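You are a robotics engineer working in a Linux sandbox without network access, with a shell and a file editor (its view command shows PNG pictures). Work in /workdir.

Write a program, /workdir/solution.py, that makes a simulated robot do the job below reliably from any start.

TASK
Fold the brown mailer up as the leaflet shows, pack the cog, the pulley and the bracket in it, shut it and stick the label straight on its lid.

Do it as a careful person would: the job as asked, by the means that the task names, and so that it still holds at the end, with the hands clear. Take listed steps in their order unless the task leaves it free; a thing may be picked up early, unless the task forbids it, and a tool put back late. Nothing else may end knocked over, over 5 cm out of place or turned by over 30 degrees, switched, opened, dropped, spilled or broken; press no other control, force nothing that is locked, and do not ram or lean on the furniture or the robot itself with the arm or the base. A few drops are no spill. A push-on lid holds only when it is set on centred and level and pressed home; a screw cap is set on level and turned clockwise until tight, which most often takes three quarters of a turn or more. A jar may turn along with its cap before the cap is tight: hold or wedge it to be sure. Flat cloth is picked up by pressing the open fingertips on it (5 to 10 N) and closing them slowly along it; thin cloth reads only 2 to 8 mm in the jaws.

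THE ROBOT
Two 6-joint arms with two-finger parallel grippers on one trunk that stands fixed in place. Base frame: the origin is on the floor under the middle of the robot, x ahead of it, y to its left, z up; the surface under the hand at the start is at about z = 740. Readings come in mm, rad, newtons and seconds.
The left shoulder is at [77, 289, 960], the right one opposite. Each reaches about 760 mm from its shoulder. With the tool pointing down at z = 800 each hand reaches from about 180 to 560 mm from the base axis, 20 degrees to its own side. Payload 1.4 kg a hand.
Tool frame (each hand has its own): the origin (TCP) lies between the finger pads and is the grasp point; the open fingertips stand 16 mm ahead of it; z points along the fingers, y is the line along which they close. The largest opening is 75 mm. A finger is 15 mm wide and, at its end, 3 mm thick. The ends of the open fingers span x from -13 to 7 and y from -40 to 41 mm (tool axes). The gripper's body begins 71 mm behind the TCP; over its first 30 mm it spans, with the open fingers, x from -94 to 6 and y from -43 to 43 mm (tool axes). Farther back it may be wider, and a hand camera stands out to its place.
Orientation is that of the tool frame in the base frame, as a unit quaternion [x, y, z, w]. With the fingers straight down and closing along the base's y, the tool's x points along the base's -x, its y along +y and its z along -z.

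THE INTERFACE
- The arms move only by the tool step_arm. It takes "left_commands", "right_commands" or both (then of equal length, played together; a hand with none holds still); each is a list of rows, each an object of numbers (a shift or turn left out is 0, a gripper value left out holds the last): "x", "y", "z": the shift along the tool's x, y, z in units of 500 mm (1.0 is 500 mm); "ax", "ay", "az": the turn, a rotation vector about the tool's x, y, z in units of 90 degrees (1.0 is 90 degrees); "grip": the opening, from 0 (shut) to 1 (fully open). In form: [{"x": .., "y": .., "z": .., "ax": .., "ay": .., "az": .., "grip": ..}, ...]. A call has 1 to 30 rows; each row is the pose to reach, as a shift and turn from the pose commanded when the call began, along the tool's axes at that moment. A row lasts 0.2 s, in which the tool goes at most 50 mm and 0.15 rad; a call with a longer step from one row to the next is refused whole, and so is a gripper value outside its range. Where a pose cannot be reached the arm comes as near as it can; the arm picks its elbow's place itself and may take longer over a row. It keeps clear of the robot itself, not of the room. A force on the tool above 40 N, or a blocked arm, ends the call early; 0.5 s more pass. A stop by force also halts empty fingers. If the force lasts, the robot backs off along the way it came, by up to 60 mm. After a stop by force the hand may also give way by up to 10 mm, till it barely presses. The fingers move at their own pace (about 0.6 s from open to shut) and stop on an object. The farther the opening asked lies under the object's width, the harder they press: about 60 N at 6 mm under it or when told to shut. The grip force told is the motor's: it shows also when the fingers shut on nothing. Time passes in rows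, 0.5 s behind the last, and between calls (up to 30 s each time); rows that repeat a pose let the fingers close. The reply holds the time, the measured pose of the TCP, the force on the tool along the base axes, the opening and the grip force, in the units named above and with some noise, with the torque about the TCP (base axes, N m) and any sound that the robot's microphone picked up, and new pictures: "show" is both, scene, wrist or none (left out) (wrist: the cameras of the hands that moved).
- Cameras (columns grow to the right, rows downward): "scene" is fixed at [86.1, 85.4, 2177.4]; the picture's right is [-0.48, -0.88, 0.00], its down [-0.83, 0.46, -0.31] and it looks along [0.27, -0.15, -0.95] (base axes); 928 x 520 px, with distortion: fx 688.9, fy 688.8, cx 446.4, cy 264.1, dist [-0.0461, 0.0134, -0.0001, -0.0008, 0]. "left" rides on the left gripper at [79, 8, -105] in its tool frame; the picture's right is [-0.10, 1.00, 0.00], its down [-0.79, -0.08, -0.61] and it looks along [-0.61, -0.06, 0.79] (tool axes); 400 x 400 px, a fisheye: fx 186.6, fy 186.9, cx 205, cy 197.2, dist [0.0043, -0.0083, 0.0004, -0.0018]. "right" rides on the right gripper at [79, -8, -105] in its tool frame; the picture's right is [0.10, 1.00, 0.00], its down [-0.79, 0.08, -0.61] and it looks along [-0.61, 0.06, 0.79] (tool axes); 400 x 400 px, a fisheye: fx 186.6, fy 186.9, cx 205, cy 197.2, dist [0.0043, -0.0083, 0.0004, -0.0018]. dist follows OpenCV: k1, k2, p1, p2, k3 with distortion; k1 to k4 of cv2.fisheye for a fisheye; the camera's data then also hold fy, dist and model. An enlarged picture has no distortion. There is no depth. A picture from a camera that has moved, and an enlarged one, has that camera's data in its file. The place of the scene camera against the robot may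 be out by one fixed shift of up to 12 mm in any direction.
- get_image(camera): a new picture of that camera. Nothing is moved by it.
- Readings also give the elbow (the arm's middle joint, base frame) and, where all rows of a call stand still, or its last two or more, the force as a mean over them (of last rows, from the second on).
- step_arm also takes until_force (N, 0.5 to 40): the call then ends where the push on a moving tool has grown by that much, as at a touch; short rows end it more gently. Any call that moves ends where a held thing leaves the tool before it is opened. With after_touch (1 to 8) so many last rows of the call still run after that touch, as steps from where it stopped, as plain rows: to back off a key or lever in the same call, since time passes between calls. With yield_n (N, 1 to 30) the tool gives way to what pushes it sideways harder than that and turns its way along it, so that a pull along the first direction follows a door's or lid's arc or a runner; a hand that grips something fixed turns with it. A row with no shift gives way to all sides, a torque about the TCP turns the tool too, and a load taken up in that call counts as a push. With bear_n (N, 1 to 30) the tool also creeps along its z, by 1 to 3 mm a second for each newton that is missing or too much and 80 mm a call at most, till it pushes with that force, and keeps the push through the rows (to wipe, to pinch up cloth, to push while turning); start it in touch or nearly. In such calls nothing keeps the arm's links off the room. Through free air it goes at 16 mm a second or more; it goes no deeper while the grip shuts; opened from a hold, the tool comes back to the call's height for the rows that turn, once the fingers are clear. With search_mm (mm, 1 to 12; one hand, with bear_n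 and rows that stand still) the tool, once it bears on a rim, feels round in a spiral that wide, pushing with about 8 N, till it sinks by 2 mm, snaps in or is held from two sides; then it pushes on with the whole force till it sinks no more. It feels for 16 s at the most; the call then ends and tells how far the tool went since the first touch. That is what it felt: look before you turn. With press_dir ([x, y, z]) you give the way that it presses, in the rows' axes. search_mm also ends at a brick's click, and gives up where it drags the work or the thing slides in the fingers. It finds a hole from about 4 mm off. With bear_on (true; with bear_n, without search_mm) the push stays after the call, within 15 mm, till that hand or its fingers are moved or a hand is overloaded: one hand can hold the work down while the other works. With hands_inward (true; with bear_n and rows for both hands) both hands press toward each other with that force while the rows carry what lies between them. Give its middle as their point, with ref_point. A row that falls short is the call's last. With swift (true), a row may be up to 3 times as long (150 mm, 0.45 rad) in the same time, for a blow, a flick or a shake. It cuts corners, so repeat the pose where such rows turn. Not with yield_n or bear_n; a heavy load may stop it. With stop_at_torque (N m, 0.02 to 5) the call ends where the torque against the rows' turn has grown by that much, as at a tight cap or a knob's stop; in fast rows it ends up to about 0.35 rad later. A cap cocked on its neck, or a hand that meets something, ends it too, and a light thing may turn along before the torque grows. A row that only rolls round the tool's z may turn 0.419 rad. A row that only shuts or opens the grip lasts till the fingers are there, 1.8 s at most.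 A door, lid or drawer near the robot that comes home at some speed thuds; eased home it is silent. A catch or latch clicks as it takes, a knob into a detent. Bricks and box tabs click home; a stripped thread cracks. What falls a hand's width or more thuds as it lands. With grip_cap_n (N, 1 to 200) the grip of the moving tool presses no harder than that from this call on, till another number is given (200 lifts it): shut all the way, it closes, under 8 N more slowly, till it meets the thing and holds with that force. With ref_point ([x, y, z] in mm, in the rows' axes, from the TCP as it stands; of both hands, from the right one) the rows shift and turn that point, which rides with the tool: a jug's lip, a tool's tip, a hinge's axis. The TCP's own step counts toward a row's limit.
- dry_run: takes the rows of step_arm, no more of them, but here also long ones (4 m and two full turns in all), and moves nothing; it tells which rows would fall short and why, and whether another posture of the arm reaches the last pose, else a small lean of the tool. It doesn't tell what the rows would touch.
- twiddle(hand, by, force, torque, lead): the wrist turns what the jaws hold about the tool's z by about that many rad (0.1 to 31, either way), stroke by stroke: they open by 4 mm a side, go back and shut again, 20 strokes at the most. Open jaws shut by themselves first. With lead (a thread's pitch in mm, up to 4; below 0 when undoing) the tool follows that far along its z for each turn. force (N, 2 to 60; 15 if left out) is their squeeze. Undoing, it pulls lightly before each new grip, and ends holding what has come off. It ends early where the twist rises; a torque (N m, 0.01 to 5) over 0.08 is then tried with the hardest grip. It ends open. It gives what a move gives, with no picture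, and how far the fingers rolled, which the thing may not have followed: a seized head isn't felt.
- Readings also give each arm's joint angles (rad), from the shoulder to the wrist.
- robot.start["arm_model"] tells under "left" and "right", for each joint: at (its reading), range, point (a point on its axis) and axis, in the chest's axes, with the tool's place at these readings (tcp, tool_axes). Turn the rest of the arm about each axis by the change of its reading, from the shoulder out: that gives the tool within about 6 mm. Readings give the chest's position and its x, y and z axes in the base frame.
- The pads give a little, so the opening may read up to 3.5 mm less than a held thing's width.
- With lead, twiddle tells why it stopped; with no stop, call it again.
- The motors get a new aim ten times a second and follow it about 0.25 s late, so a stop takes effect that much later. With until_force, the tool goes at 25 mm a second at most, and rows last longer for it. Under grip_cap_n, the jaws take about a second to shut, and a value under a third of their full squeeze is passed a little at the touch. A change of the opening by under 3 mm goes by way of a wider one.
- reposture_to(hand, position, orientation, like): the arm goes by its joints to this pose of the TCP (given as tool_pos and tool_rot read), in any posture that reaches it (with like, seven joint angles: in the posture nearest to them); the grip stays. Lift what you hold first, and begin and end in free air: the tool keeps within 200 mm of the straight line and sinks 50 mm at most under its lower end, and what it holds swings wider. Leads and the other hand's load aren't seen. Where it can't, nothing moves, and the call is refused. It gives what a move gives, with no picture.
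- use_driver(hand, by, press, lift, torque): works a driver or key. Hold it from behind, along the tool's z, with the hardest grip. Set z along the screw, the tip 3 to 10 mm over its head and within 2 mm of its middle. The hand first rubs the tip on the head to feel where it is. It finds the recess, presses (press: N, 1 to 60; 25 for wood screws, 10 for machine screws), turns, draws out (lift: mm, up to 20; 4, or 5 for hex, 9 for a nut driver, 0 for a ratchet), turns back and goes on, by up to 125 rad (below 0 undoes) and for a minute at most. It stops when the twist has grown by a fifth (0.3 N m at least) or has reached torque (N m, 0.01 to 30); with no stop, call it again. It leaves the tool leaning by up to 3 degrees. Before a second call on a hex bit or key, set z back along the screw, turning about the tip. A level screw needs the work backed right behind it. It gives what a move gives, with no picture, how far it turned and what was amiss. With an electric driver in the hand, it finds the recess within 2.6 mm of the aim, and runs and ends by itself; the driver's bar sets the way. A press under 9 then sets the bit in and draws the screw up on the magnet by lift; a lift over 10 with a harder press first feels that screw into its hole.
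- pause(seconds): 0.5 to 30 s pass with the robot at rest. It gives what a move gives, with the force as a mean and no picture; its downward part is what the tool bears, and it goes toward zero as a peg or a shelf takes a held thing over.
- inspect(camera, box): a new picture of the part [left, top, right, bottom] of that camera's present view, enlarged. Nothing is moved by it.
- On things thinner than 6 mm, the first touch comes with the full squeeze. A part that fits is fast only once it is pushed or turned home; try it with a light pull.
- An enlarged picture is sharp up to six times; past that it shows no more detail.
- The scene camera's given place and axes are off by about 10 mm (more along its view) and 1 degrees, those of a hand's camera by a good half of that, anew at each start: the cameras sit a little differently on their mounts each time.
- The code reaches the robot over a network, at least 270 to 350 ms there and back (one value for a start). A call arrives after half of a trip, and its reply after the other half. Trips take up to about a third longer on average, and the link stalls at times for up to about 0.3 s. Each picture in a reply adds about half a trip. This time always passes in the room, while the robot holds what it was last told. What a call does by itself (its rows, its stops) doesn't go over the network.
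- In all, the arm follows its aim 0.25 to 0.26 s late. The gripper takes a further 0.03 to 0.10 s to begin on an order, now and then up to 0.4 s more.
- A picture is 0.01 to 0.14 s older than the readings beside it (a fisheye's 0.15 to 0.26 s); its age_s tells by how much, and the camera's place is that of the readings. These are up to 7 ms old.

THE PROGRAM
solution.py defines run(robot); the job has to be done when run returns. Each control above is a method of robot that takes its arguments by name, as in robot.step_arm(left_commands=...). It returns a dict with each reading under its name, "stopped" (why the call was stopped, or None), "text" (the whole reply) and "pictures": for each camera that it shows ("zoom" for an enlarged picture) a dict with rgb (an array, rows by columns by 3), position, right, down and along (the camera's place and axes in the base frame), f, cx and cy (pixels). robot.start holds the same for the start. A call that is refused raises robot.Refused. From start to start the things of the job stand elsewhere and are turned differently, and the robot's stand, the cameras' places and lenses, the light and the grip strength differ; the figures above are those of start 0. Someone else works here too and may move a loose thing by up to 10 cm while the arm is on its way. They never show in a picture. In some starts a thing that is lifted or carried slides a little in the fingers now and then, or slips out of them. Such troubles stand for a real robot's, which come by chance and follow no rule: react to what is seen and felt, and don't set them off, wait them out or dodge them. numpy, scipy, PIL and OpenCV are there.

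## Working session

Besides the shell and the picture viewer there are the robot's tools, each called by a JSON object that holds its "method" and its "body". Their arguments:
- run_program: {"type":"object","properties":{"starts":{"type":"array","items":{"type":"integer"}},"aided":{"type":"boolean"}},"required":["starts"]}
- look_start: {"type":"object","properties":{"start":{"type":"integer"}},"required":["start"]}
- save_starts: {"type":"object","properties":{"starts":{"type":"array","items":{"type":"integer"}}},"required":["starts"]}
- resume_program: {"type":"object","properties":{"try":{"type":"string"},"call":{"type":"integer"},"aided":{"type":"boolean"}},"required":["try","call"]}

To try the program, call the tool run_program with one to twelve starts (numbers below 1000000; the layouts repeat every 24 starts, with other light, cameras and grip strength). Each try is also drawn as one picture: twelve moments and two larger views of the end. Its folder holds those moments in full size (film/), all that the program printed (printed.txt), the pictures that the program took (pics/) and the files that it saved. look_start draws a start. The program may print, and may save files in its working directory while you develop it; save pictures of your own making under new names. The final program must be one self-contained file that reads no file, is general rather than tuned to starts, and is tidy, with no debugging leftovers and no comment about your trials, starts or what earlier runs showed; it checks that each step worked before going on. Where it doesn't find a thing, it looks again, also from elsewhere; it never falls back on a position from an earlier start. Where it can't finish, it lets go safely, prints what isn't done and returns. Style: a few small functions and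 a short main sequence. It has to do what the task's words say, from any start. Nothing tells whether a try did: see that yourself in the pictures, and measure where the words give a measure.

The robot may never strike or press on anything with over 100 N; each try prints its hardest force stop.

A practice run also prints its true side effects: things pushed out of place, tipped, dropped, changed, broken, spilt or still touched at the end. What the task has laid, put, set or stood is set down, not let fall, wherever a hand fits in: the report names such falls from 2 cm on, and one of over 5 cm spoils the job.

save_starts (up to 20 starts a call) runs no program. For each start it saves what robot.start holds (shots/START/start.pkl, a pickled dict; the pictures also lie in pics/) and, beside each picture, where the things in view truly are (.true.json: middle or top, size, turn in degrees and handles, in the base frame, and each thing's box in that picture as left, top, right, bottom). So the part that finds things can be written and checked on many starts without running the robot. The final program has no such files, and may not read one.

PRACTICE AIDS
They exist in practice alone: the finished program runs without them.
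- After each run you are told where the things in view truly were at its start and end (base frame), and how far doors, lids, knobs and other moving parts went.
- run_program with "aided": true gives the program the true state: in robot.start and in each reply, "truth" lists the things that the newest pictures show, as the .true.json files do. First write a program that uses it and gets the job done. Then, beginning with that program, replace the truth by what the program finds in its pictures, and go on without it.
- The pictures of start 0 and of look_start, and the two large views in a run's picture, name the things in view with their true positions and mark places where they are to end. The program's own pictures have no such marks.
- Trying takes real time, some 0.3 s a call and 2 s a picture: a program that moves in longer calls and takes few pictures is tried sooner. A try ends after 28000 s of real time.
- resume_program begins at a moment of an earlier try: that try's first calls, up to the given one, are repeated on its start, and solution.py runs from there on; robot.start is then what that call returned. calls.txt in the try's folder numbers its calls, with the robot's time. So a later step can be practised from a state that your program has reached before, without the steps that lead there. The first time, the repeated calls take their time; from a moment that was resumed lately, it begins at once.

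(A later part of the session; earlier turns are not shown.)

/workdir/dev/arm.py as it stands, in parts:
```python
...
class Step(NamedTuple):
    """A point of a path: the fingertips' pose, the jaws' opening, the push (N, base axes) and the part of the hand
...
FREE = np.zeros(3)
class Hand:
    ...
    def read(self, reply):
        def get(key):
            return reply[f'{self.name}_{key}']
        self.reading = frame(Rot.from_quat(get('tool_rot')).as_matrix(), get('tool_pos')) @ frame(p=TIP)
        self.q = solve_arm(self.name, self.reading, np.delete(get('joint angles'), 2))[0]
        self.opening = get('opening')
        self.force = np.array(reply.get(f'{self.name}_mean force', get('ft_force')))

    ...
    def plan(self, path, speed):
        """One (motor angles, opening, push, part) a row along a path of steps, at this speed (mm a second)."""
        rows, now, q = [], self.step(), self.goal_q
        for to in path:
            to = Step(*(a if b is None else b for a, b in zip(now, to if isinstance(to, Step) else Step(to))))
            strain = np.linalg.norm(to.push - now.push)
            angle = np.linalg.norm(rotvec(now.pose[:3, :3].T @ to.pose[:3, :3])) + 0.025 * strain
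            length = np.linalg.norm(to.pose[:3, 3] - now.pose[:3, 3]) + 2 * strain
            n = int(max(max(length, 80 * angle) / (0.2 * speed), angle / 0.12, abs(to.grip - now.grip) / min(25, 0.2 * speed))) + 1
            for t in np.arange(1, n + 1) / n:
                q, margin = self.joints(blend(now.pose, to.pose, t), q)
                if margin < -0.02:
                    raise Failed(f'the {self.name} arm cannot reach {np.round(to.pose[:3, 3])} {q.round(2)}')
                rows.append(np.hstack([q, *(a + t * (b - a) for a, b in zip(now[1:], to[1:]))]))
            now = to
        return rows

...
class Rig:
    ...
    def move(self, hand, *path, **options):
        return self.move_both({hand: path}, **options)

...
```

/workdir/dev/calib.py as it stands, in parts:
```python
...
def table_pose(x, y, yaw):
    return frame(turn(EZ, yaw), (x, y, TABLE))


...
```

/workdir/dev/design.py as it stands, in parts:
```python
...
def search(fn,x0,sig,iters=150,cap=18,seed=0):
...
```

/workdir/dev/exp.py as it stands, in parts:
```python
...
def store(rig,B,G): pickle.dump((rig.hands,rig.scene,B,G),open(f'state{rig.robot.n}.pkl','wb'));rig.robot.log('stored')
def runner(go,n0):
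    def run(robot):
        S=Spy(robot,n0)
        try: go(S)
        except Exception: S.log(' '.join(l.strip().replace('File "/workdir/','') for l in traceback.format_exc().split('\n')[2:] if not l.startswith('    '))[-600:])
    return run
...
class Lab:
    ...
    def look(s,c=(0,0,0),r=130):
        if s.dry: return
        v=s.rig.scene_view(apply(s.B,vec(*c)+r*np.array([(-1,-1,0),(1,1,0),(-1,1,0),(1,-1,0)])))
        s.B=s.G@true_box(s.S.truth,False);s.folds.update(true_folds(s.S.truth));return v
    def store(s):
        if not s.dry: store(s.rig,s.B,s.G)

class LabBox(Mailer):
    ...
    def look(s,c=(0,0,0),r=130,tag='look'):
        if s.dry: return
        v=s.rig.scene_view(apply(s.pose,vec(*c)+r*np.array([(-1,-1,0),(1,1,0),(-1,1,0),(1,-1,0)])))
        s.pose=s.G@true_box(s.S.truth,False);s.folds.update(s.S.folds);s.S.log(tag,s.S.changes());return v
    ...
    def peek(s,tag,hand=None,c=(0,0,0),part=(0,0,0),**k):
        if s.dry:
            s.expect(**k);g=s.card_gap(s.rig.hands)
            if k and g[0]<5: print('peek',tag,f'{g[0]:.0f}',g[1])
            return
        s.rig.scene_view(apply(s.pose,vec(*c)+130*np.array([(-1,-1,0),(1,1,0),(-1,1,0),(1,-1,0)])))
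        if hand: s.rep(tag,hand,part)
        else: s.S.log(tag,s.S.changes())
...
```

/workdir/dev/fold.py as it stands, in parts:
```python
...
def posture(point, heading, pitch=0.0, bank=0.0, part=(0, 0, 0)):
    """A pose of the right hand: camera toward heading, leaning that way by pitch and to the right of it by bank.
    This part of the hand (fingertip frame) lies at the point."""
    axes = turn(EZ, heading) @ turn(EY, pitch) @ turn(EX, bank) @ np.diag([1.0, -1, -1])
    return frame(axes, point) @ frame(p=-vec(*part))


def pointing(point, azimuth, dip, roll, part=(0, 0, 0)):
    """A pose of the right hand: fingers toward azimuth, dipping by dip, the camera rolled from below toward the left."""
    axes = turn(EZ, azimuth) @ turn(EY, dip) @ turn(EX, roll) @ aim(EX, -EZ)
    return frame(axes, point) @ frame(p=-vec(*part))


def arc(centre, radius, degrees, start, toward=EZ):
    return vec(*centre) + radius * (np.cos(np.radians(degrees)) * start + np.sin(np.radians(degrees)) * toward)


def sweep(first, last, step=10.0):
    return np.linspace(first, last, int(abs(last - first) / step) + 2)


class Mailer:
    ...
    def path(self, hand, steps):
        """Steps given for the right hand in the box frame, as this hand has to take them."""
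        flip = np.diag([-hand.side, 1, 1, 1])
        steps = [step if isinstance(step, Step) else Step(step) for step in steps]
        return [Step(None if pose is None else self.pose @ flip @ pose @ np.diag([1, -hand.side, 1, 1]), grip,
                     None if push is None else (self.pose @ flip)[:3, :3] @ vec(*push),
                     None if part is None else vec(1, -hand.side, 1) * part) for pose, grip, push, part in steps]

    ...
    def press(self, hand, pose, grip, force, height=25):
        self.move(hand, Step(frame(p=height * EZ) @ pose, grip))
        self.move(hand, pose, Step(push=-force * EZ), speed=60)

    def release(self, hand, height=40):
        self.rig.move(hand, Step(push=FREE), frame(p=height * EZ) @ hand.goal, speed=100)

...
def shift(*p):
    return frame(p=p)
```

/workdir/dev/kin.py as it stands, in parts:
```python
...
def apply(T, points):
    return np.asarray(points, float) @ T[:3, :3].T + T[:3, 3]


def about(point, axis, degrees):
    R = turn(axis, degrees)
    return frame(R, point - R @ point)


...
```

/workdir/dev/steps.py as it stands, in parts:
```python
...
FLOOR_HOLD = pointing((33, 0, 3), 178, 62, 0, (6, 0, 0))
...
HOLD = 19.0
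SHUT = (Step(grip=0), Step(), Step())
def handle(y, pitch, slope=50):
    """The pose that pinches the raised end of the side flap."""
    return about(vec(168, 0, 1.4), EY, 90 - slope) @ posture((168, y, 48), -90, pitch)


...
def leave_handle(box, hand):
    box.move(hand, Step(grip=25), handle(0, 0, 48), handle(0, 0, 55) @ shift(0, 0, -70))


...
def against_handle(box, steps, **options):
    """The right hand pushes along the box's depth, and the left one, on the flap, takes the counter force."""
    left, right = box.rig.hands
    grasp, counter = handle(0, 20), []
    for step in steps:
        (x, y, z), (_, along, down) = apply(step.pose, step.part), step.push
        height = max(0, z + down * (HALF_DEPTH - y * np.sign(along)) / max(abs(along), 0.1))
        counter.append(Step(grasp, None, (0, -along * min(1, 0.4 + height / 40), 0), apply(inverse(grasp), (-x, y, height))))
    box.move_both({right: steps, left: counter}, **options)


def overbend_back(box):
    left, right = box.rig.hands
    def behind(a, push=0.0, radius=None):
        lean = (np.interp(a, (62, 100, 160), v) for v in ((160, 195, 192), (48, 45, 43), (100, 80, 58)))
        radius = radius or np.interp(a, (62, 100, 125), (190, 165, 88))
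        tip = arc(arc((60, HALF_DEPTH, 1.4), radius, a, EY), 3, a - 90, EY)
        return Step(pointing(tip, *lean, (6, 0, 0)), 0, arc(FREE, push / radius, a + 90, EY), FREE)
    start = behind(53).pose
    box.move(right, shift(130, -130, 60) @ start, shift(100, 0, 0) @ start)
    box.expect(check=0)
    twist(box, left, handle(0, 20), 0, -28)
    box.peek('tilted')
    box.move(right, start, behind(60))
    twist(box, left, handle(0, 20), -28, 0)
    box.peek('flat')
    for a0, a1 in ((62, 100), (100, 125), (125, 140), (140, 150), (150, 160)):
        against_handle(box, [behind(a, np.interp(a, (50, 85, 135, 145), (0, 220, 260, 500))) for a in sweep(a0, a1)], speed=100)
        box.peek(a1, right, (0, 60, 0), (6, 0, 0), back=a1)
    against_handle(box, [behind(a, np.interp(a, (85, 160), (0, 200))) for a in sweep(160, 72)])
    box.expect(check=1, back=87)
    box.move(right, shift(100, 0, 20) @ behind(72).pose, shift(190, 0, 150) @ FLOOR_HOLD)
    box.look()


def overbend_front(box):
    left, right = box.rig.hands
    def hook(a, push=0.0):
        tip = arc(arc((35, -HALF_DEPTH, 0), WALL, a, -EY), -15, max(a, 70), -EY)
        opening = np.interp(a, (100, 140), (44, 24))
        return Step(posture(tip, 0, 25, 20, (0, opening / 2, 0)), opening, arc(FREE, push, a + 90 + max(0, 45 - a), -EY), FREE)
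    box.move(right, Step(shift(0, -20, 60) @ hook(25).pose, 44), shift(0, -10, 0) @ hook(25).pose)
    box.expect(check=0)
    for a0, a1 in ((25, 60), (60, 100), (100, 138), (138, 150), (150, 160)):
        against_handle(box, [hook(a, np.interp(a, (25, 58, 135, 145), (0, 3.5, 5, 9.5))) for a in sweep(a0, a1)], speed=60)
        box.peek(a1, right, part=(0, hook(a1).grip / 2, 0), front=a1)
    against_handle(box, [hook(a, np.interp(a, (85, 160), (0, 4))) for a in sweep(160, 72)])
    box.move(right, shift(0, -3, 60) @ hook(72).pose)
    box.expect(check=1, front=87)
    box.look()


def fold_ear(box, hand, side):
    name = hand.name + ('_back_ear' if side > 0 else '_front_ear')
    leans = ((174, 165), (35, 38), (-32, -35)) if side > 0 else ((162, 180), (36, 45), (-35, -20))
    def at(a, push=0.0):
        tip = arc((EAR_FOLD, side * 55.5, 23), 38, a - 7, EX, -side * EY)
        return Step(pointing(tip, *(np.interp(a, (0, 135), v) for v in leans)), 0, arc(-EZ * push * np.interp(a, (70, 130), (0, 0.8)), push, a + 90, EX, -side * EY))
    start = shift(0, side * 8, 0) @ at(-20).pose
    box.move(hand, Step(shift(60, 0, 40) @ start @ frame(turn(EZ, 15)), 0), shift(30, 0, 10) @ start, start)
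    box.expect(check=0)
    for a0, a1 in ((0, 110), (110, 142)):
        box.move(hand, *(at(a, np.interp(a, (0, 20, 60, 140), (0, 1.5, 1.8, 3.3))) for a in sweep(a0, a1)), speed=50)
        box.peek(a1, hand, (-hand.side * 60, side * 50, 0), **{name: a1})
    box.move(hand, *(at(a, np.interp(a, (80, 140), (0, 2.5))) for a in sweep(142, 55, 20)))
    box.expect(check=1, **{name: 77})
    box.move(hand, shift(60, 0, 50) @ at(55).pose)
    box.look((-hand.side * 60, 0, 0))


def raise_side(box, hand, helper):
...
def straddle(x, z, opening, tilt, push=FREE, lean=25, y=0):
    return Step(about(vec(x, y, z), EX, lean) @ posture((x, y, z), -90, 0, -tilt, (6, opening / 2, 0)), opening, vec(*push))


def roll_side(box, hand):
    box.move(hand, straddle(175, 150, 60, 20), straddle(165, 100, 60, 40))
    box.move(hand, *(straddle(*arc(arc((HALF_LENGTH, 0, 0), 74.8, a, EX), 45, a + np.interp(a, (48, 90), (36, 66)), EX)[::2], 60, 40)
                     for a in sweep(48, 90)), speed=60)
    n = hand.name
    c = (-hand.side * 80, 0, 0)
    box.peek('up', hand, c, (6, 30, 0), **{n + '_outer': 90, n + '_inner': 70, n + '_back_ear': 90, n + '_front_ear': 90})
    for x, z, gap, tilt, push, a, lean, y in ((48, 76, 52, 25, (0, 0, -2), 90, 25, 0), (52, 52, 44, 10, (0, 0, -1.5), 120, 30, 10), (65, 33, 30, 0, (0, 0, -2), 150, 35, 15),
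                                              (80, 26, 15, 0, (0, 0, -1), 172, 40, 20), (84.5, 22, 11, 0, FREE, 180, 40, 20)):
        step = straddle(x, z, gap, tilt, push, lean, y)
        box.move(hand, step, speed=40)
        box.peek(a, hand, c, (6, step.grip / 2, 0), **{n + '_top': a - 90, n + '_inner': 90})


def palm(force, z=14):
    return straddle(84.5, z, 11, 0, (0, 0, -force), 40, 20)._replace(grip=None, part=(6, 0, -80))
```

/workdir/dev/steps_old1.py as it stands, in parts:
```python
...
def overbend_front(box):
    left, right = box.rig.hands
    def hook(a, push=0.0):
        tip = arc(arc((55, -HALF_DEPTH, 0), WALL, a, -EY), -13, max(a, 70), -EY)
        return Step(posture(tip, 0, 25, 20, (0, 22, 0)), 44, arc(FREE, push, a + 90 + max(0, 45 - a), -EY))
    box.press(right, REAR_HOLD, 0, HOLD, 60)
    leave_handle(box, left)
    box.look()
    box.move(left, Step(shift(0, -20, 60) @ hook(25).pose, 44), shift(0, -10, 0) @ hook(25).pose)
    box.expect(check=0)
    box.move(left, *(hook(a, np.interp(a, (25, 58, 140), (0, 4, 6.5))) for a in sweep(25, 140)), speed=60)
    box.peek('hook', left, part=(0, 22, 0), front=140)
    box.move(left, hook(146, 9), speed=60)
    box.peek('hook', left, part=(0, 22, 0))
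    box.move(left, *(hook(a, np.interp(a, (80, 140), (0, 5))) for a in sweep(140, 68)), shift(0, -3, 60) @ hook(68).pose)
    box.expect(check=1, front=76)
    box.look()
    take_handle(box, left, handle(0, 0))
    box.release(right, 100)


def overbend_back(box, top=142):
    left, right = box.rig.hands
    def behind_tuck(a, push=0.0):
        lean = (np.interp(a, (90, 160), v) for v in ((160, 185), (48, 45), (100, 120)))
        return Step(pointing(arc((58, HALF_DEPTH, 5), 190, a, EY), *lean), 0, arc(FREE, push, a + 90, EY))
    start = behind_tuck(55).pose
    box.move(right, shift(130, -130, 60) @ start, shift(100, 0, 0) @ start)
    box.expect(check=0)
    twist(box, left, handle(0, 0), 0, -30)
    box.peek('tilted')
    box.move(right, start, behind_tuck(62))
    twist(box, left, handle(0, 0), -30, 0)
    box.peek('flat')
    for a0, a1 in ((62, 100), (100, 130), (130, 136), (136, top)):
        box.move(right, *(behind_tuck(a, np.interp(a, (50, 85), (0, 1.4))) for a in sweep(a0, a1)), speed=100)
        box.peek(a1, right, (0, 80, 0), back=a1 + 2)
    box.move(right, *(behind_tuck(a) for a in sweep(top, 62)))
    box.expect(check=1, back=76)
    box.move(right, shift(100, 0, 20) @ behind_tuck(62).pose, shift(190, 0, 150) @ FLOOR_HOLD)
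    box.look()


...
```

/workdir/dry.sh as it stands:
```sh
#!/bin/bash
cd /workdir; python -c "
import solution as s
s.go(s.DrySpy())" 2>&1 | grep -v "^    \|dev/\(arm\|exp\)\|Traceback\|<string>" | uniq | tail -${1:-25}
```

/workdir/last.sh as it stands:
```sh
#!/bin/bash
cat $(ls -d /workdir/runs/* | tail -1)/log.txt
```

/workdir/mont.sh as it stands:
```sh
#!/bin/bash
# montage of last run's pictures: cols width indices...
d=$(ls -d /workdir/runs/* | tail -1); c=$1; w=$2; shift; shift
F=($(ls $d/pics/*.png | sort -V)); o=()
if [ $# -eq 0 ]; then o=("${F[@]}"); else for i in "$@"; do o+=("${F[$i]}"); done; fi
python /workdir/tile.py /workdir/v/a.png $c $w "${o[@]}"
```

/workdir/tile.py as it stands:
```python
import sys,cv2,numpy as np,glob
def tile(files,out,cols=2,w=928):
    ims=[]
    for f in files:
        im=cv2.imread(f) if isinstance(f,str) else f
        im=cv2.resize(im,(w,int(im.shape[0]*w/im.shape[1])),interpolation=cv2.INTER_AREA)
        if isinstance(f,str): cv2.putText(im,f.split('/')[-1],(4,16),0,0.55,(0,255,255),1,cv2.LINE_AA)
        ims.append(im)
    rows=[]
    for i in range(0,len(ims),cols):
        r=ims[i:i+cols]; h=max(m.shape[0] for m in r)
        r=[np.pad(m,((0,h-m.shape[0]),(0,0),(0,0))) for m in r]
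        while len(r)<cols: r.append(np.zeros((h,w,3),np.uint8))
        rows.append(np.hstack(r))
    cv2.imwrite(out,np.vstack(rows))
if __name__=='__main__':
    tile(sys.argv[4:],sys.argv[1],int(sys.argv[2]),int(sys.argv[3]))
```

```bash
cd /workdir; ./last.sh
```

```text
#450 look LBE=1 LI=47
#453 tilted Y=-16 Z=29 tilt=31 yaw=-87
#456 flat LI=49 LO=3 LT=2 X=377 Y=-13 Z=15 back=34 lid=2 tilt=6
#458 100 60 26 164 | 59 22 162 | F 0.6 -3.0 0.2 | LBE=-1 LO=-0 LT=0 X=380 Z=3 lid=7 tilt=3
#460 125 60 3 75 | 61 -5 73 | F 0.8 1.4 2.1 | back=132 lid=5
#462 140 60 -14 60 | 58 -15 63 | F -0.2 3.6 4.1 | LBE=-4 RBE=-4 back=138 lid=9
#464 150 60 -23 48 | 56 -24 55 | F 0.3 4.0 5.5 | RBE=-11 back=142 front=27 lid=17
#466 160 60 -30 34 | 59 -43 36 | F 0.5 -1.5 5.4 | RBE=-16 back=144 front=20 lid=43
#469 look RBE=-4 lid=20
#469 stored
#472 60 35 -80 45 | 37 -78 47 | F 1.8 -5.1 -1.8 | X=391 Y=-17 front=55 yaw=-83
#474 100 35 -42 52 | 37 -39 52 | F 1.1 -5.9 0.4 | back=84 front=92
#476 138 35 -12 35 | 40 -17 37 | F 3.4 -10.4 17.5 | LI=48 X=396 front=114 yaw=-81
#478 150 35 -6 26 | 40 -14 33 | F 4.4 -9.4 20.7 | LT=2 front=118
#480 160 35 -2 18 | 40 -13 31 | F 5.0 -10.0 30.3 | front=120
#483 look X=392 back=83 front=68 yaw=-83
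#483 stored
```

```bash
cd /workdir; python - <<'E'
s=open('dev/steps.py').read();o=open('dev/steps_old1.py').read()
i=s.index('def overbend_front');j=s.index('def fold_ear')
s=s[:i]+o[o.index('def overbend_front'):o.index('def overbend_back')]+s[j:]
s=s.replace("""    box.move(left, hook(146, 9), speed=60)
    box.peek('hook', left, part=(0, 22, 0))
""","""    for a, f in ((148, 11), (153, 14)):
        box.move(left, hook(a, f), speed=60)
        box.peek('hook', left, part=(0, 22, 0))
""").replace("sweep(140, 68)), shift(0, -3, 60) @ hook(68).pose)","sweep(140, 76)), shift(0, -3, 60) @ hook(76).pose)").replace("front=76","front=84")
s=s.replace("grasp, counter = handle(0, 20), []","grasp, counter = handle(0, 0), []").replace("handle(0, 20), 0, -28)","handle(0, 0), 0, -30)").replace("handle(0, 20), -28, 0)","handle(0, 0), -30, 0)")
s=s.replace("np.interp(a, (62, 100, 125), (190, 165, 88))","np.interp(a, (62, 100, 125, 133), (190, 165, 88, 56))")
s=s.replace("((62, 100), (100, 125), (125, 140), (140, 150), (150, 160))","((62, 100), (100, 125), (125, 133), (133, 146), (146, 152))").replace("(50, 85, 135, 145), (0, 220, 260, 500)","(50, 85, 133, 146, 152), (0, 220, 220, 550, 750)")
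s=s.replace("[behind(a, np.interp(a, (85, 160), (0, 200))) for a in sweep(160, 72)]","[behind(a, np.interp(a, (85, 150), (0, 150))) for a in sweep(150, 72, 6)]")
s=s.replace("for a0, a1 in ((0, 110), (110, 142)):","for a0, a1 in ((0, 112),):").replace("sweep(142, 55, 20)","sweep(112, 45, 20)").replace("at(55).pose","at(45).pose").replace("{name: 77}","{name: 63}")
open('dev/steps.py','w').write(s)
E
cat > solution.py <<'E'
import sys; sys.path.insert(0,'/workdir/dev')
from exp import *
def go(S):
    m=LabBox(S,'/workdir/runs/037_start14/state449.pkl');L,R=m.rig.hands
    m.look()
    for f in (overbend_front,overbend_back): f(m);m.store()
    m.press(R,FLOOR_HOLD,0,15,90);leave_handle(m,L);m.look();m.store()
    fold_ear(m,L,1);fold_ear(m,L,-1);m.store()
    m.release(R,90);m.move(R,shift(150,0,90)@FLOOR_HOLD);m.press(L,FLOOR_HOLD,0,HOLD,90);m.look()
    fold_ear(m,R,1);fold_ear(m,R,-1);m.store()
    raise_side(m,R,L);m.store()
run=runner(go,449)
E
./dry.sh
```

```text
overbend_front:121 ['arms 9 f-3 body']
overbend_front:124 ['arms 4 f-2 body']
overbend_front:124 ['arms 2 f-3 body']
overbend_front:126 ['arms 5 f-2 body']
go:7 ['card -1 r:j5~tuck']
fold_ear:140 ['card -1 l:body~left wing']
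peek 112 -1 r:j5~tuck
go:9 ['card -1 r:j5~tuck']
go:9 ['card -1 l:j5~tuck']
fold_ear:140 ['card -1 r:f-2~right wing']
peek 112 -1 l:j5~tuck
fold_ear:140 ['margin 0.03']
peek 112 -1 l:j5~tuck
raise_side:157 ['arms 7 l4 j5 cmd']
peek raised -1 l:j5~tuck
raise_side:159 ['arms 7 l4 j5 cmd']
```

{"method": "resume_program", "body": {"try": "037_start14", "call": 449, "aided": true}}

```text
start 14: the program ran to its end; ended at 637 s after 56 calls; force stops 0; side effects: none; picture: runs/044_start14/film.png
truly, at the start (base frame, mm): brown mailer middle [342.0, 29.0, 741.0], turned -108.0 degrees; cog middle [511.0, 156.0, 748.0], turned -55.0 degrees; brown mailer inside top [346.0, 28.0, 743.0], turned -108.0 degrees; pulley middle [432.0, 298.0, 748.0], turned 138.0 degrees; bracket middle [541.0, 264.0, 748.0], turned -125.0 degrees; label middle [510.0, -414.0, 815.0], turned -96.0 degrees; brown mailer right outer wall middle [302.0, -92.0, 741.0], turned to -0.0 degrees (shut 90.0, open 0.0); brown mailer right wall top middle [290.0, -127.0, 741.0], turned to -0.0 degrees (shut 90.0, open 0.0); brown mailer right inner wall middle [279.0, -162.0, 741.0], turned to -0.0 degrees (shut 90.0, open 0.0); brown mailer right back ear middle [387.0, -104.0, 741.0], turned to 0.0 degrees (shut 90.0, open 0.0); brown mailer right front ear middle [227.0, -51.0, 741.0], turned to -0.0 degrees (shut 90.0, open 0.0); brown mailer back wall middle [424.0, 2.0, 741.0], turned to -0.0 degrees (shut 90.0, open 0.0); brown mailer right lid wing middle [469.0, -126.0, 741.0], turned to 0.0 degrees (shut 90.0, open 0.0); brown mailer front wall middle [262.0, 56.0, 741.0], turned to 0.0 degrees (shut 90.0, open 0.0); brown mailer lid middle [503.0, -24.0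, 741.0], turned to -0.0 degrees (shut 90.0, open 0.0); brown mailer left back ear middle [458.0, 110.0, 741.0], turned to 0.0 degrees (shut 90.0, open 0.0)
truly, at the end (base frame, mm): brown mailer middle [374.0, -3.0, 741.0], turned -90.0 degrees; cog middle [511.0, 156.0, 748.0], turned -55.0 degrees; brown mailer inside top [378.0, -3.0, 743.0], turned -90.0 degrees; pulley middle [432.0, 298.0, 748.0], turned 138.0 degrees; bracket middle [541.0, 264.0, 748.0], turned -125.0 degrees; label middle [510.0, -414.0, 815.0], turned -96.0 degrees; brown mailer lid middle [463.0, -3.0, 853.0], turned to -0.6 degrees (shut 90.0, open 0.0); brown mailer front wall middle [316.0, -2.0, 775.0], turned to 78.5 degrees (shut 90.0, open 0.0); brown mailer back wall middle [436.0, -3.0, 774.0], turned to 71.7 degrees (shut 90.0, open 0.0); brown mailer left back ear middle [418.0, 99.0, 778.0], turned to 56.4 degrees (shut 90.0, open 0.0); brown mailer left front ear middle [335.0, 101.0, 777.0], turned to 54.5 degrees (shut 90.0, open 0.0); brown mailer right inner wall middle [372.0, -204.0, 742.0], turned to 0.5 degrees (shut 90.0, open 0.0); brown mailer right wall top middle [373.0, -168.0, 742.0], turned to 0.2 degrees (shut 90.0, open 0.0); brown mailer left lid wing middle [463.0, 104.0, 853.0], turned to 0.7 degrees (shut 90.0, open 0.0); brown mailer right lid wing middle [462.0, -110.0, 853.0], turned to 0.6 degrees (shut 90.0, open 0.0); brown mailer right outer wall middle [373.0, -130.0, 742.0], turned to 0.0 degrees (shut 90.0, open 0.0)
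truly, parts that move: brown mailer right outer wall turns from 90 (shut) to 0 (open) degrees: -0 at the start, -0 to 0.7 on the way, 0 at the end; brown mailer right wall top turns from 90 (shut) to 0 (open) degrees: -0 at the start, -0 to 0.2 on the way, 0.2 at the end; brown mailer right inner wall turns from 90 (shut) to 0 (open) degrees: -0 at the start, -0 to 0.6 on the way, 0.5 at the end; brown mailer right back ear turns from 90 (shut) to 0 (open) degrees: 0 at the start, -18.8 to 0.4 on the way, -7.4 at the end; brown mailer right front ear turns from 90 (shut) to 0 (open) degrees: -0 at the start, -35.9 to 0.1 on the way, -15.5 at the end; brown mailer back wall turns from 90 (shut) to 0 (open) degrees: -0 at the start, -0 to 145.6 on the way, 71.7 at the end; brown mailer right lid wing turns from 90 (shut) to 0 (open) degrees: 0 at the start, 0 to 0.7 on the way, 0.6 at the end; brown mailer front wall turns from 90 (shut) to 0 (open) degrees: 0 at the start, 0 to 149.6 on the way, 78.5 at the end
```

```bash
cd /workdir; ./last.sh
```

```text
#450 look LBE=1 LI=47
#454 look LI=39 LO=4 LT=1 X=370 Y=-5 Z=0 back=34 front=26 tilt=0 yaw=-88
#457 hook 55 -9 35 | 57 -7 39 | F 1.1 -4.9 6.7 | LFE=-5 LO=0 RFE=-5 X=373 front=138 yaw=-90
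#459 hook 55 -5 29 | 58 -3 34 | F 0.1 -7.4 13.6 | LFE=-21 RFE=-21 front=145
#461 hook 55 -2 25 | 58 -0 30 | F 1.4 -6.5 15.1 | LFE=-36 RFE=-36 front=150
#463 look LFE=-20 RFE=-20 front=84
#466 stored
#469 tilted LFE=-16 LI=48 X=365 Z=29 tilt=30
#472 flat LO=3 LT=3 X=374 Y=-1 Z=9 lid=3 tilt=4
#474 100 60 26 164 | 60 23 162 | F -0.3 -2.5 0.3 | LBE=-1 LO=0 Z=1 lid=7 tilt=0
#476 125 60 3 75 | 60 -3 73 | F -0.1 1.3 1.0 | RFE=-16 back=128 lid=4
#478 133 60 16 44 | 59 5 49 | F -0.6 -0.3 4.4 | RBE=-2 back=136 lid=2
#480 146 60 7 35 | 58 -2 44 | F 0.8 5.5 10.0 | RBE=-8 back=141
#482 152 60 3 30 | 59 -6 38 | F 0.5 4.6 12.9 | RBE=-19 back=146
#485 look LBE=-7 RBE=-7 Y=-3
#485 stored
#489 look LI=39 LT=1 back=79
#489 stored
#492 112 80 19 23 | 84 36 28 | F 2.3 -2.5 -0.1 | LBE=109 back=63
#495 look LBE=56 back=72
#498 112 80 -19 23 | 84 -14 21 | F 1.9 -0.4 -0.7 | LFE=105 front=82
#501 look LFE=54 front=78
#501 stored
```

```bash
cd /workdir; python - <<'E'
s=open('dev/steps.py').read()
i=s.index('def roll_side')
s=s[:i]+'''def roll_side(box, hand):
    box.move(hand, straddle(175, 150, 60, 20), straddle(165, 100, 60, 40))
    box.move(hand, *(straddle(*arc(arc((HALF_LENGTH, 0, 0), 74.8, a, EX), 45, a + np.interp(a, (48, 90), (36, 66)), EX)[::2], 60, 40)
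                     for a in sweep(48, 90)), straddle(48, 76, 52, 25, (0, 0, -2), 30), straddle(52, 52, 44, 10, (0, 0, -1.5), 38, 10), speed=60)
    n = hand.name
    box.peek('over', hand, (-hand.side * 80, 0, 0), (6, 22, 0), **{n + '_outer': 90, n + '_inner': 115, n + '_top': 10, n + '_back_ear': 90, n + '_front_ear': 90})


def draw_walls(box, hand):
    def over(opening, z, push):
        return Step(pointing((103, 0, z), 180, 25, 0, (6, 0, -18)), opening, -push * EZ, (6, 0, -18))
    c = (-hand.side * 20, 0, 0)
    box.move(hand, over(68, 130, 0), over(68, 76, 0))
    for a, o, z, f in ((66, 68, 67, 3), (78, 44, 62, 4), (88, 24, 57, 6), (90, 18, 55, 9)):
        box.move(hand, over(o, z, f), speed=30)
        box.peek(f'draw {hand.opening}', hand, c, (6, 0, -18), front=a, back=a)


def close_side(box, hand):
    n = hand.name
    c = (-hand.side * 80, 0, 0)
    for x, z, gap, tilt, push, a, lean, y in ((65, 33, 30, 0, (0, 0, -2), 150, 40, 15), (80, 26, 15, 0, (0, 0, -1), 172, 40, 20), (84.5, 22, 11, 0, FREE, 180, 40, 20)):
        step = straddle(x, z, gap, tilt, push, lean, y)
        box.move(hand, step, speed=40)
        box.peek(a, hand, c, (6, step.grip / 2, 0), **{n + '_top': a - 90, n + '_inner': 90})
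    box.move(hand, palm(0, 14), speed=40)
    for f in (10, 18, 26):
        box.move(hand, palm(f, 11), speed=40)
        box.peek(f'p{f}', hand, c, (6, 5.5, 0))


def palm(force, z=14):
    return straddle(84.5, z, 11, 0, (0, 0, -force), 40, 20)._replace(grip=None, part=(6, 0, -80))
'''
open('dev/steps.py','w').write(s)
E
cat > solution.py <<'E'
import sys; sys.path.insert(0,'/workdir/dev')
from exp import *
def go(S):
    m=LabBox(S,'/workdir/runs/037_start14/state531.pkl');L,R=m.rig.hands
    c=(70,0,0);m.look(c)
    roll_side(m,R);m.release(L,90);m.look(c);m.store()
    draw_walls(m,L);m.store()
    close_side(m,R);m.store()
    m.release(L);m.look()
    m.move(R,palm(0));m.move(R,Step(grip=30),Step(),straddle(75,95,30,0,lean=40),speed=80);m.look(c);m.look();m.store()
run=runner(go,531)
E
./dry.sh | grep -v "r:f"
```

```text
roll_side:170 ['card -1 r:body~right inner']
draw_walls:180 ['card 4 l:cam~left inner']
draw_walls:182 ['card 1 l:cam~left inner']
peek draw 68.0 1 l:cam~left inner
draw_walls:182 ['card -1 l:cam~left inner']
peek draw 44.0 1 l:cam~left inner
draw_walls:182 ['card 3 l:cam~left inner']
go:9 ['card 1 l:cam~left inner']
```

{"method": "resume_program", "body": {"try": "037_start14", "call": 531, "aided": true}}

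```text
start 14: the program ran to its end; ended at 740 s after 36 calls; force stops 0; side effects: post box right side is still touched; post box right inner is still touched; post box right roll is still touched; picture: runs/045_start14/film.png
truly, at the start (base frame, mm): brown mailer middle [342.0, 29.0, 741.0], turned -108.0 degrees; cog middle [511.0, 156.0, 748.0], turned -55.0 degrees; brown mailer inside top [346.0, 28.0, 743.0], turned -108.0 degrees; pulley middle [432.0, 298.0, 748.0], turned 138.0 degrees; bracket middle [541.0, 264.0, 748.0], turned -125.0 degrees; label middle [510.0, -414.0, 815.0], turned -96.0 degrees; brown mailer right outer wall middle [302.0, -92.0, 741.0], turned to -0.0 degrees (shut 90.0, open 0.0); brown mailer right wall top middle [290.0, -127.0, 741.0], turned to -0.0 degrees (shut 90.0, open 0.0); brown mailer right inner wall middle [279.0, -162.0, 741.0], turned to -0.0 degrees (shut 90.0, open 0.0); brown mailer right back ear middle [387.0, -104.0, 741.0], turned to 0.0 degrees (shut 90.0, open 0.0); brown mailer right front ear middle [227.0, -51.0, 741.0], turned to -0.0 degrees (shut 90.0, open 0.0); brown mailer back wall middle [424.0, 2.0, 741.0], turned to -0.0 degrees (shut 90.0, open 0.0); brown mailer right lid wing middle [469.0, -126.0, 741.0], turned to 0.0 degrees (shut 90.0, open 0.0); brown mailer front wall middle [262.0, 56.0, 741.0], turned to 0.0 degrees (shut 90.0, open 0.0); brown mailer lid middle [503.0, -24.0, 741.0], turned to -0.0 degrees (shut 90.0, open 0.0); brown mailer left back ear middle [458.0, 110.0, 741.0], turned to 0.0 degrees (shut 90.0, open 0.0)
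truly, at the end (base frame, mm): brown mailer middle [356.0, -25.0, 792.0], turned -89.0 degrees; cog middle [511.0, 156.0, 748.0], turned -55.0 degrees; brown mailer inside top [360.0, -24.0, 793.0], turned -89.0 degrees; bracket middle [541.0, 264.0, 748.0], turned -125.0 degrees; label middle [510.0, -414.0, 815.0], turned -96.0 degrees; brown mailer right outer wall middle [363.0, -106.0, 850.0], turned to 89.2 degrees (shut 90.0, open 0.0); brown mailer right inner wall middle [363.0, -86.0, 853.0], turned to 111.5 degrees (shut 90.0, open 0.0); brown mailer right back ear middle [406.0, -102.0, 847.0], turned to 89.1 degrees (shut 90.0, open 0.0); brown mailer right wall top middle [367.0, -94.0, 884.0], turned to 45.5 degrees (shut 90.0, open 0.0); brown mailer right front ear middle [322.0, -100.0, 858.0], turned to 89.1 degrees (shut 90.0, open 0.0); brown mailer left back ear middle [404.0, 80.0, 795.0], turned to 65.9 degrees (shut 90.0, open 0.0); brown mailer left front ear middle [315.0, 85.0, 805.0], turned to 57.6 degrees (shut 90.0, open 0.0); brown mailer left outer wall middle [354.0, 98.0, 758.0], turned to 1.2 degrees (shut 90.0, open 0.0); brown mailer left lid wing middle [464.0, 106.0, 854.0], turned to 0.6 degrees (shut 90.0, open 0.0); brown mailer left wall top middle [353.0, 135.0, 748.0], turned to 0.7 degrees (shut 90.0, open 0.0); brown mailer back wall middle [424.0, -17.0, 813.0], turned to 67.6 degrees (shut 90.0, open 0.0)
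truly, parts that move: brown mailer right outer wall turns from 90 (shut) to 0 (open) degrees: -0 at the start, -0 to 90.4 on the way, 89.2 at the end; brown mailer right wall top turns from 90 (shut) to 0 (open) degrees: -0 at the start, -0 to 59.1 on the way, 45.5 at the end; brown mailer right inner wall turns from 90 (shut) to 0 (open) degrees: -0 at the start, -0 to 133.3 on the way, 111.5 at the end; brown mailer right back ear turns from 90 (shut) to 0 (open) degrees: 0 at the start, 0 to 90.1 on the way, 89.1 at the end; brown mailer right front ear turns from 90 (shut) to 0 (open) degrees: -0 at the start, -0 to 90 on the way, 89.1 at the end; brown mailer back wall turns from 90 (shut) to 0 (open) degrees: -0 at the start, -0 to 68.5 on the way, 67.6 at the end; brown mailer right lid wing turns from 90 (shut) to 0 (open) degrees: 0 at the start, 0 to 0.6 on the way, 0.6 at the end; brown mailer front wall turns from 90 (shut) to 0 (open) degrees: 0 at the start, 0 to 66.9 on the way, 66.9 at the end
```

```bash
cd /workdir; ./last.sh
```

```text
#532 look 
#535 over 52 10 52 | 52 9 51 | F -1.3 0.5 1.1 | RFE=88 RI=112 RO=88 RT=11
#537 look 
#537 stored
#540 draw 67.8 103 -0 67 | 106 1 68 | F 0.6 0.0 5.2 | RI=114
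#542 draw 43.3 103 -0 62 | 105 0 64 | F 1.1 1.0 6.8 | LBE=74 RT=10 back=68
#544 draw 24.1 103 -0 57 | 115 -8 39 | F 0.6 -1.0 1.5 | LBE=71 LFE=66 RI=116 RO=86 X=364 yaw=-88
#546 draw 20.2 103 -0 55 | 120 -14 28 | F 0.8 1.4 0.4 | LBE=66 LFE=59 RO=88 RT=8 Y=-7 yaw=-86
#546 stored
#548 150 65 15 33 | 60 16 38 | F -0.4 1.6 0.9 | RBE=90 RFE=90 RI=133 RO=90 RT=11 Y=-2
#550 172 80 20 26 | 73 24 36 | F -0.0 -0.3 6.0 | LFE=57 RI=124 RT=43 X=368 Y=1 yaw=-84
#552 180 85 20 22 | 77 26 34 | F 1.0 -2.9 5.9 | RI=121 RT=52
#555 p10 85 20 11 | 81 28 14 | F -0.6 0.8 6.2 | LFE=50 RT=56 X=371 Y=-2
#557 p18 85 20 11 | 82 25 11 | F -0.4 0.5 15.7 | 
#559 p26 85 20 11 | 84 22 8 | F 0.0 0.6 23.3 | RT=57
#559 stored
#561 look LFE=57 RI=120 RT=59
#562 STOPPED stopped in row 2 (right hand): the held thing left the tool; the commanded pose is now the measured one
#566 look RI=112 RT=46 X=356 Y=-25 Z=51 tilt=17 yaw=-89
#567 look 
#567 stored
```

```bash
cd /workdir; ./mont.sh 2 700 3 4 5 12; python -c "import mujoco" 2>&1 | tail -1
```

```text
(no output)
```

View /workdir/v/a.png

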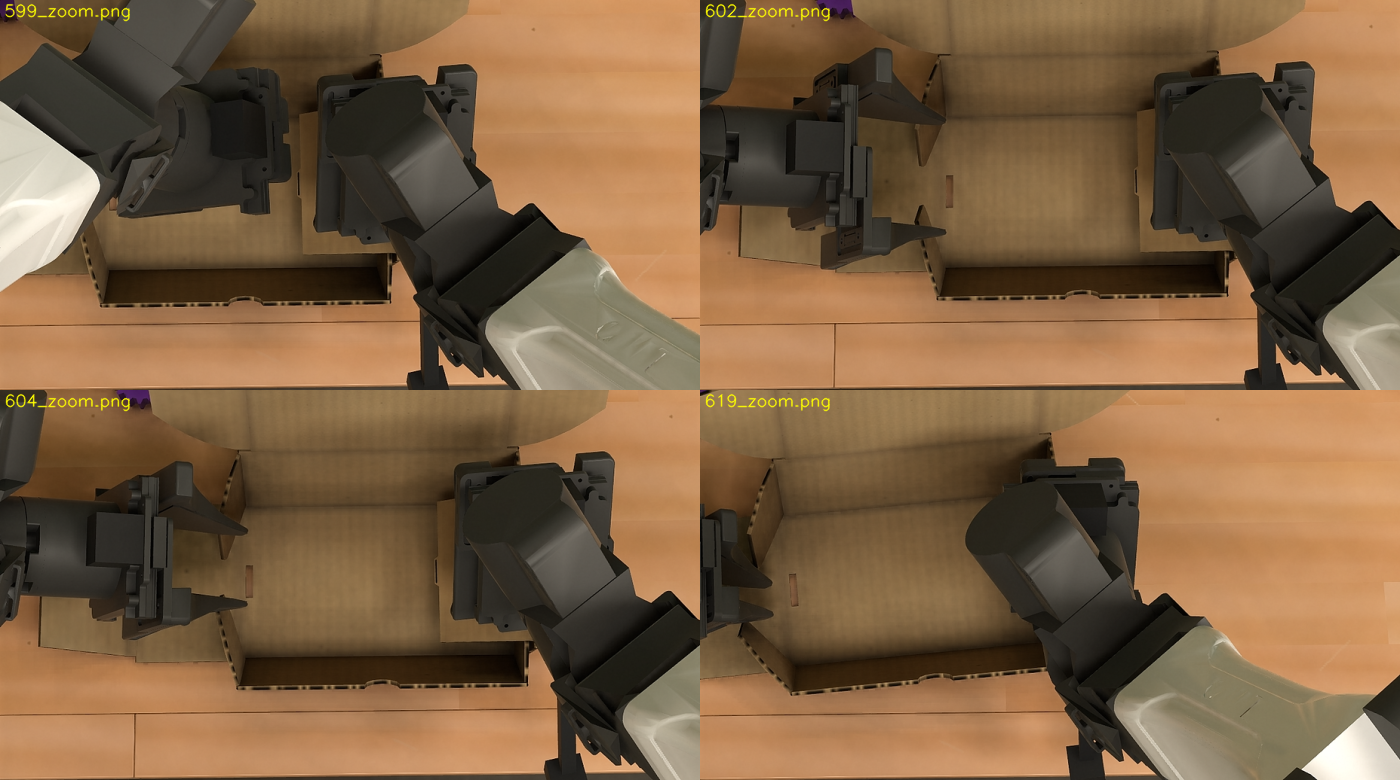

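```bash
cd /workdir; cat > solution.py <<'E'
import sys; sys.path.insert(0,'/workdir/dev')
from exp import *
def go(S):
    m=LabBox(S,'/workdir/runs/037_start14/state531.pkl');L,R=m.rig.hands
    c=(70,0,0);m.look(c)
    f=lambda a,p=0:Step(posture(arc((70,-53,1),52,a,-EY),-75,10,-18,(-6,0,0)),0,vec(0,p,0))
    m.move(R,shift(0,0,110)@f(50).pose,Step(grip=0),f(50))
    for a,p in((76,.5),(86,1),(91,2)):
        m.move(R,f(a,p),speed=40);m.peek(a,R,(0,-60,0),(-6,0,0))
    m.move(R,f(60),shift(0,0,110)@f(55).pose);m.look((0,-60,0))
    roll_side(m,R);m.release(L,90);m.look()
    def ear(a,g,f):
        T=about(vec(0,51.5,1.4),EX,a-90);p=apply(T,(99,20,44))
        return Step(posture(p,-72,30,-12),g,vec(0,-.3*f,-f),FREE)
    m.move(L,shift(0,0,60)@ear(66,20,0).pose,Step(grip=20),ear(66,20,0),*SHUT,speed=60);m.peek(f'pinch {L.opening}',L)
    for a,f_ in((74,2),(82,4),(90,6),(90,12)):
        m.move(L,ear(a,0,f_),speed=30);m.peek(a,L)
    m.move(L,Step(push=FREE),Step(grip=20),Step());m.peek('open')
run=runner(go,531)
E
./dry.sh | grep -v "r:f"
```

```text
roll_side:170 ['card -1 r:body~right inner']
```

{"method": "resume_program", "body": {"try": "037_start14", "call": 531, "aided": true}}

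```text
start 14: the program ran to its end; ended at 733 s after 27 calls; force stops 0; side effects: post box right side is still touched; post box right inner is still touched; picture: runs/046_start14/film.png
truly, at the start (base frame, mm): brown mailer middle [342.0, 29.0, 741.0], turned -108.0 degrees; cog middle [511.0, 156.0, 748.0], turned -55.0 degrees; brown mailer inside top [346.0, 28.0, 743.0], turned -108.0 degrees; pulley middle [432.0, 298.0, 748.0], turned 138.0 degrees; bracket middle [541.0, 264.0, 748.0], turned -125.0 degrees; label middle [510.0, -414.0, 815.0], turned -96.0 degrees; brown mailer right outer wall middle [302.0, -92.0, 741.0], turned to -0.0 degrees (shut 90.0, open 0.0); brown mailer right wall top middle [290.0, -127.0, 741.0], turned to -0.0 degrees (shut 90.0, open 0.0); brown mailer right inner wall middle [279.0, -162.0, 741.0], turned to -0.0 degrees (shut 90.0, open 0.0); brown mailer right back ear middle [387.0, -104.0, 741.0], turned to 0.0 degrees (shut 90.0, open 0.0); brown mailer right front ear middle [227.0, -51.0, 741.0], turned to -0.0 degrees (shut 90.0, open 0.0); brown mailer back wall middle [424.0, 2.0, 741.0], turned to -0.0 degrees (shut 90.0, open 0.0); brown mailer right lid wing middle [469.0, -126.0, 741.0], turned to 0.0 degrees (shut 90.0, open 0.0); brown mailer front wall middle [262.0, 56.0, 741.0], turned to 0.0 degrees (shut 90.0, open 0.0); brown mailer lid middle [503.0, -24.0, 741.0], turned to -0.0 degrees (shut 90.0, open 0.0); brown mailer left back ear middle [458.0, 110.0, 741.0], turned to 0.0 degrees (shut 90.0, open 0.0)
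truly, at the end (base frame, mm): brown mailer middle [365.0, -7.0, 741.0], turned -89.0 degrees; cog middle [511.0, 156.0, 748.0], turned -55.0 degrees; brown mailer inside top [369.0, -7.0, 743.0], turned -89.0 degrees; pulley middle [432.0, 298.0, 748.0], turned 138.0 degrees; bracket middle [541.0, 264.0, 748.0], turned -125.0 degrees; label middle [510.0, -414.0, 815.0], turned -96.0 degrees; brown mailer right inner wall middle [367.0, -73.0, 798.0], turned to 116.4 degrees (shut 90.0, open 0.0); brown mailer right wall top middle [367.0, -100.0, 813.0], turned to 8.1 degrees (shut 90.0, open 0.0); brown mailer left back ear middle [407.0, 94.0, 779.0], turned to 64.6 degrees (shut 90.0, open 0.0); brown mailer right outer wall middle [367.0, -101.0, 776.0], turned to 89.5 degrees (shut 90.0, open 0.0); brown mailer right back ear middle [409.0, -96.0, 780.0], turned to 89.3 degrees (shut 90.0, open 0.0); brown mailer right front ear middle [331.0, -98.0, 778.0], turned to 89.3 degrees (shut 90.0, open 0.0); brown mailer left front ear middle [326.0, 89.0, 778.0], turned to 73.2 degrees (shut 90.0, open 0.0); brown mailer left outer wall middle [362.0, 120.0, 742.0], turned to 0.0 degrees (shut 90.0, open 0.0); brown mailer left lid wing middle [457.0, 102.0, 851.0], turned to 0.6 degrees (shut 90.0, open 0.0); brown mailer left wall top middle [361.0, 158.0, 742.0], turned to 0.8 degrees (shut 90.0, open 0.0)
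truly, parts that move: brown mailer right outer wall turns from 90 (shut) to 0 (open) degrees: -0 at the start, -0 to 90 on the way, 89.5 at the end; brown mailer right wall top turns from 90 (shut) to 0 (open) degrees: -0 at the start, -0 to 11.2 on the way, 8.1 at the end; brown mailer right inner wall turns from 90 (shut) to 0 (open) degrees: -0 at the start, -0 to 116.4 on the way, 116.4 at the end; brown mailer right back ear turns from 90 (shut) to 0 (open) degrees: 0 at the start, 0 to 89.5 on the way, 89.3 at the end; brown mailer right front ear turns from 90 (shut) to 0 (open) degrees: -0 at the start, -0 to 89.5 on the way, 89.3 at the end; brown mailer back wall turns from 90 (shut) to 0 (open) degrees: -0 at the start, -0 to 65.5 on the way, 65.4 at the end; brown mailer right lid wing turns from 90 (shut) to 0 (open) degrees: 0 at the start, 0 to 0.6 on the way, 0.6 at the end; brown mailer front wall turns from 90 (shut) to 0 (open) degrees: 0 at the start, 0 to 92.7 on the way, 78.3 at the end
```

```bash
cd /workdir; ./last.sh
```

```text
#532 look 
#535 76 70 -66 51 | 69 -73 56 | F 0.6 -1.8 4.8 | RO=42 front=80
#537 86 70 -57 53 | 70 -58 56 | F 1.2 -3.4 4.1 | RBE=75 RFE=88 front=93
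#539 91 70 -52 53 | 70 -57 57 | F 2.0 -5.8 3.8 | 
#541 look RFE=86 front=78
#544 over 52 10 52 | 53 9 49 | F 0.2 -1.0 1.0 | RBE=88 RFE=89 RI=114 RO=88 RT=11
#546 look 
#548 pinch 2.1 99 40 53 | 102 40 52 | F 0.4 -0.1 -0.0 | LBE=64 RI=116 RO=90 RT=9 Y=-7
#550 74 99 33 51 | 102 34 51 | F 3.3 -0.9 1.6 | X=366
#552 82 99 26 48 | 103 33 51 | F 1.3 1.6 6.1 | 
#554 90 99 20 44 | 103 30 50 | F 2.2 0.1 9.2 | 
#556 90 99 20 44 | 104 29 48 | F 1.6 2.2 15.5 | 
#558 open 
```

```bash
cd /workdir; grep "^box\[" runs/046_start14/full.txt | uniq | tail -7; ./mont.sh 3 520 -6 -4 -2
```

```text
box[368, -5, 741] -90 t0 back=65 front=78 LBE=72 LFE=73 RBE=88 RFE=89 RI=114 RO=88 RT=11
box[368, -5, 741] -90 t0 back=65 front=78 LBE=72 LFE=73 RBE=88 RFE=89 RI=115 RO=88 RT=11 RW=1
box[368, -7, 742] -90 t0 LBE=64 LFE=73 LT=1 LW=1 RBE=90 RFE=90 RI=116 RO=90 RT=9
box[366, -7, 741] -89 t0 LBE=64 LFE=73 LT=1 LW=1 RBE=89 RFE=89 RI=116 RO=90 RT=8
box[365, -7, 741] -89 t0 LBE=64 LFE=73 LT=1 LW=1 RBE=89 RFE=89 RI=116 RO=90 RT=8
box[365, -7, 742] -89 t0 LBE=64 LFE=73 LT=1 LW=1 RBE=89 RFE=89 RI=116 RO=90 RT=8
box[365, -7, 741] -89 t0 LBE=65 LFE=73 LT=1 LW=1 RBE=89 RFE=89 RI=116 RO=90 RT=8
```

View /workdir/v/a.png

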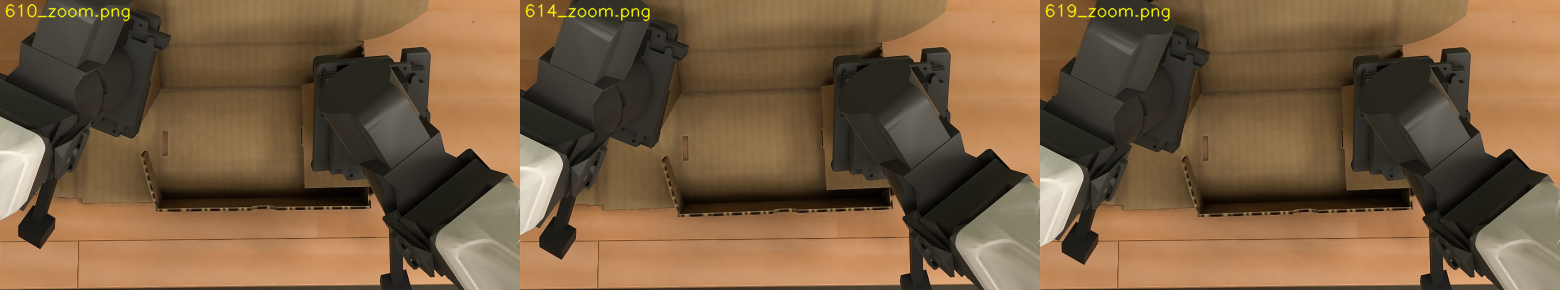

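```bash
cd /workdir; sed -i 's|angle / 0.12, abs|angle / 0.1, abs|' dev/arm.py; cat > t20.py <<'E'
import sys; sys.path.insert(0,'dev')
from design import *
F={'left inner':40,'front':83,'back':82}
def hold(x):
    for Y in (-10,110):
        B=table_pose(385,Y,-90);H=Step(posture((x[0],x[1],3),*x[2:],(6,0,0)),0,(0,0,-19))
        f={**F,'back':86,'front':88,**{f'{s} {e} ear':75 for s in HANDS for e in('front','back')}}
        yield B,H,None,f
        yield B,None,H,f
x=search(hold,(25,10,-70,30,-12),(5,5,10,5,5),iters=60,cap=15)
H=Step(posture((x[0],x[1],3),*x[2:],(6,0,0)),0,(0,0,-15))
def ear(sy):
  def fn(x):
    az0,d0,r0,az1,d1,r1=x
    n='right back ear' if sy>0 else 'right front ear'
    for a in (-30,10,45,80,112):
        o=[np.interp(a,(0,112),v) for v in ((az0,az1),(d0,d1),(r0,r1))]
        p=arc((EAR_FOLD,sy*54.5,27),38,a-7,EX,-sy*EY)
        f={**F,'right inner':40,'right back ear':56,n:max(a,-15)}
        yield table_pose(385,20,-90),H,Step(pointing(p,*o),0),f,(n+'!',) if a>0 else ()
  return fn
for sy,x0 in ((1,(176,30,-32,170,35,-35)),(-1,(162,36,-35,178,42,-20))):
    search(ear(sy),x0,(8,5,20,15,8,20),iters=70,cap=12)
E
time python t20.py
```

```text
x [ 24.  10. -89.  37.   4.] cost 43.6
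   l:f-2~lid 7, l:body~front 9, l:body~left wing 24, l:cam~robot 26
   r:f+2~lid 7, r:body~front 9, r:body~right wing 24, r:cam~robot 25
   l:f-2~lid 7, l:body~front 9, l:cam~robot 17, l:body~left wing 24
   r:f+2~lid 7, r:body~front 9, r:body~right wing 24, r:body~right front ear 27
x [171.  34. -30. 174.  37. -45.] cost 35.1
   r:f+0~right back ear -1, r:body~right wing -1, l:body~front 14, l:f-2~lid 14
   r:body~right inner 11, r:body~right wing 14, l:body~front 14, l:f-2~lid 14
   r:body~right inner 14, l:body~front 14, l:f-2~lid 14, r:body~right wing 24
   l:body~front 14, l:f-2~lid 14, r:cam~right inner 16, r:body~right wing 24
   r:cam~right inner 14, r:body~right wing 14, l:body~front 14, l:f-2~lid 14
x [151.  32. -23. 179.  47. -28.] cost 3.7
   r:f-0~right front ear 8, r:J3 11, r:cam~table 12, l:body~front 14
   l:body~front 14, l:f-2~lid 14, r:cam~table 15, r:J3 22
   l:body~front 14, l:f-2~lid 14, r:cam~table 28, r:f+0~front 30
   l:body~front 14, l:f-2~lid 14, r:cam~right inner 18, r:f+1~front 18
   r:cam~right inner 10, r:f+1~front 10, j5/f-2/cmd 11, l:body~front 14
real	0m22.968s
user	0m22.800s
sys	0m0.168s
```

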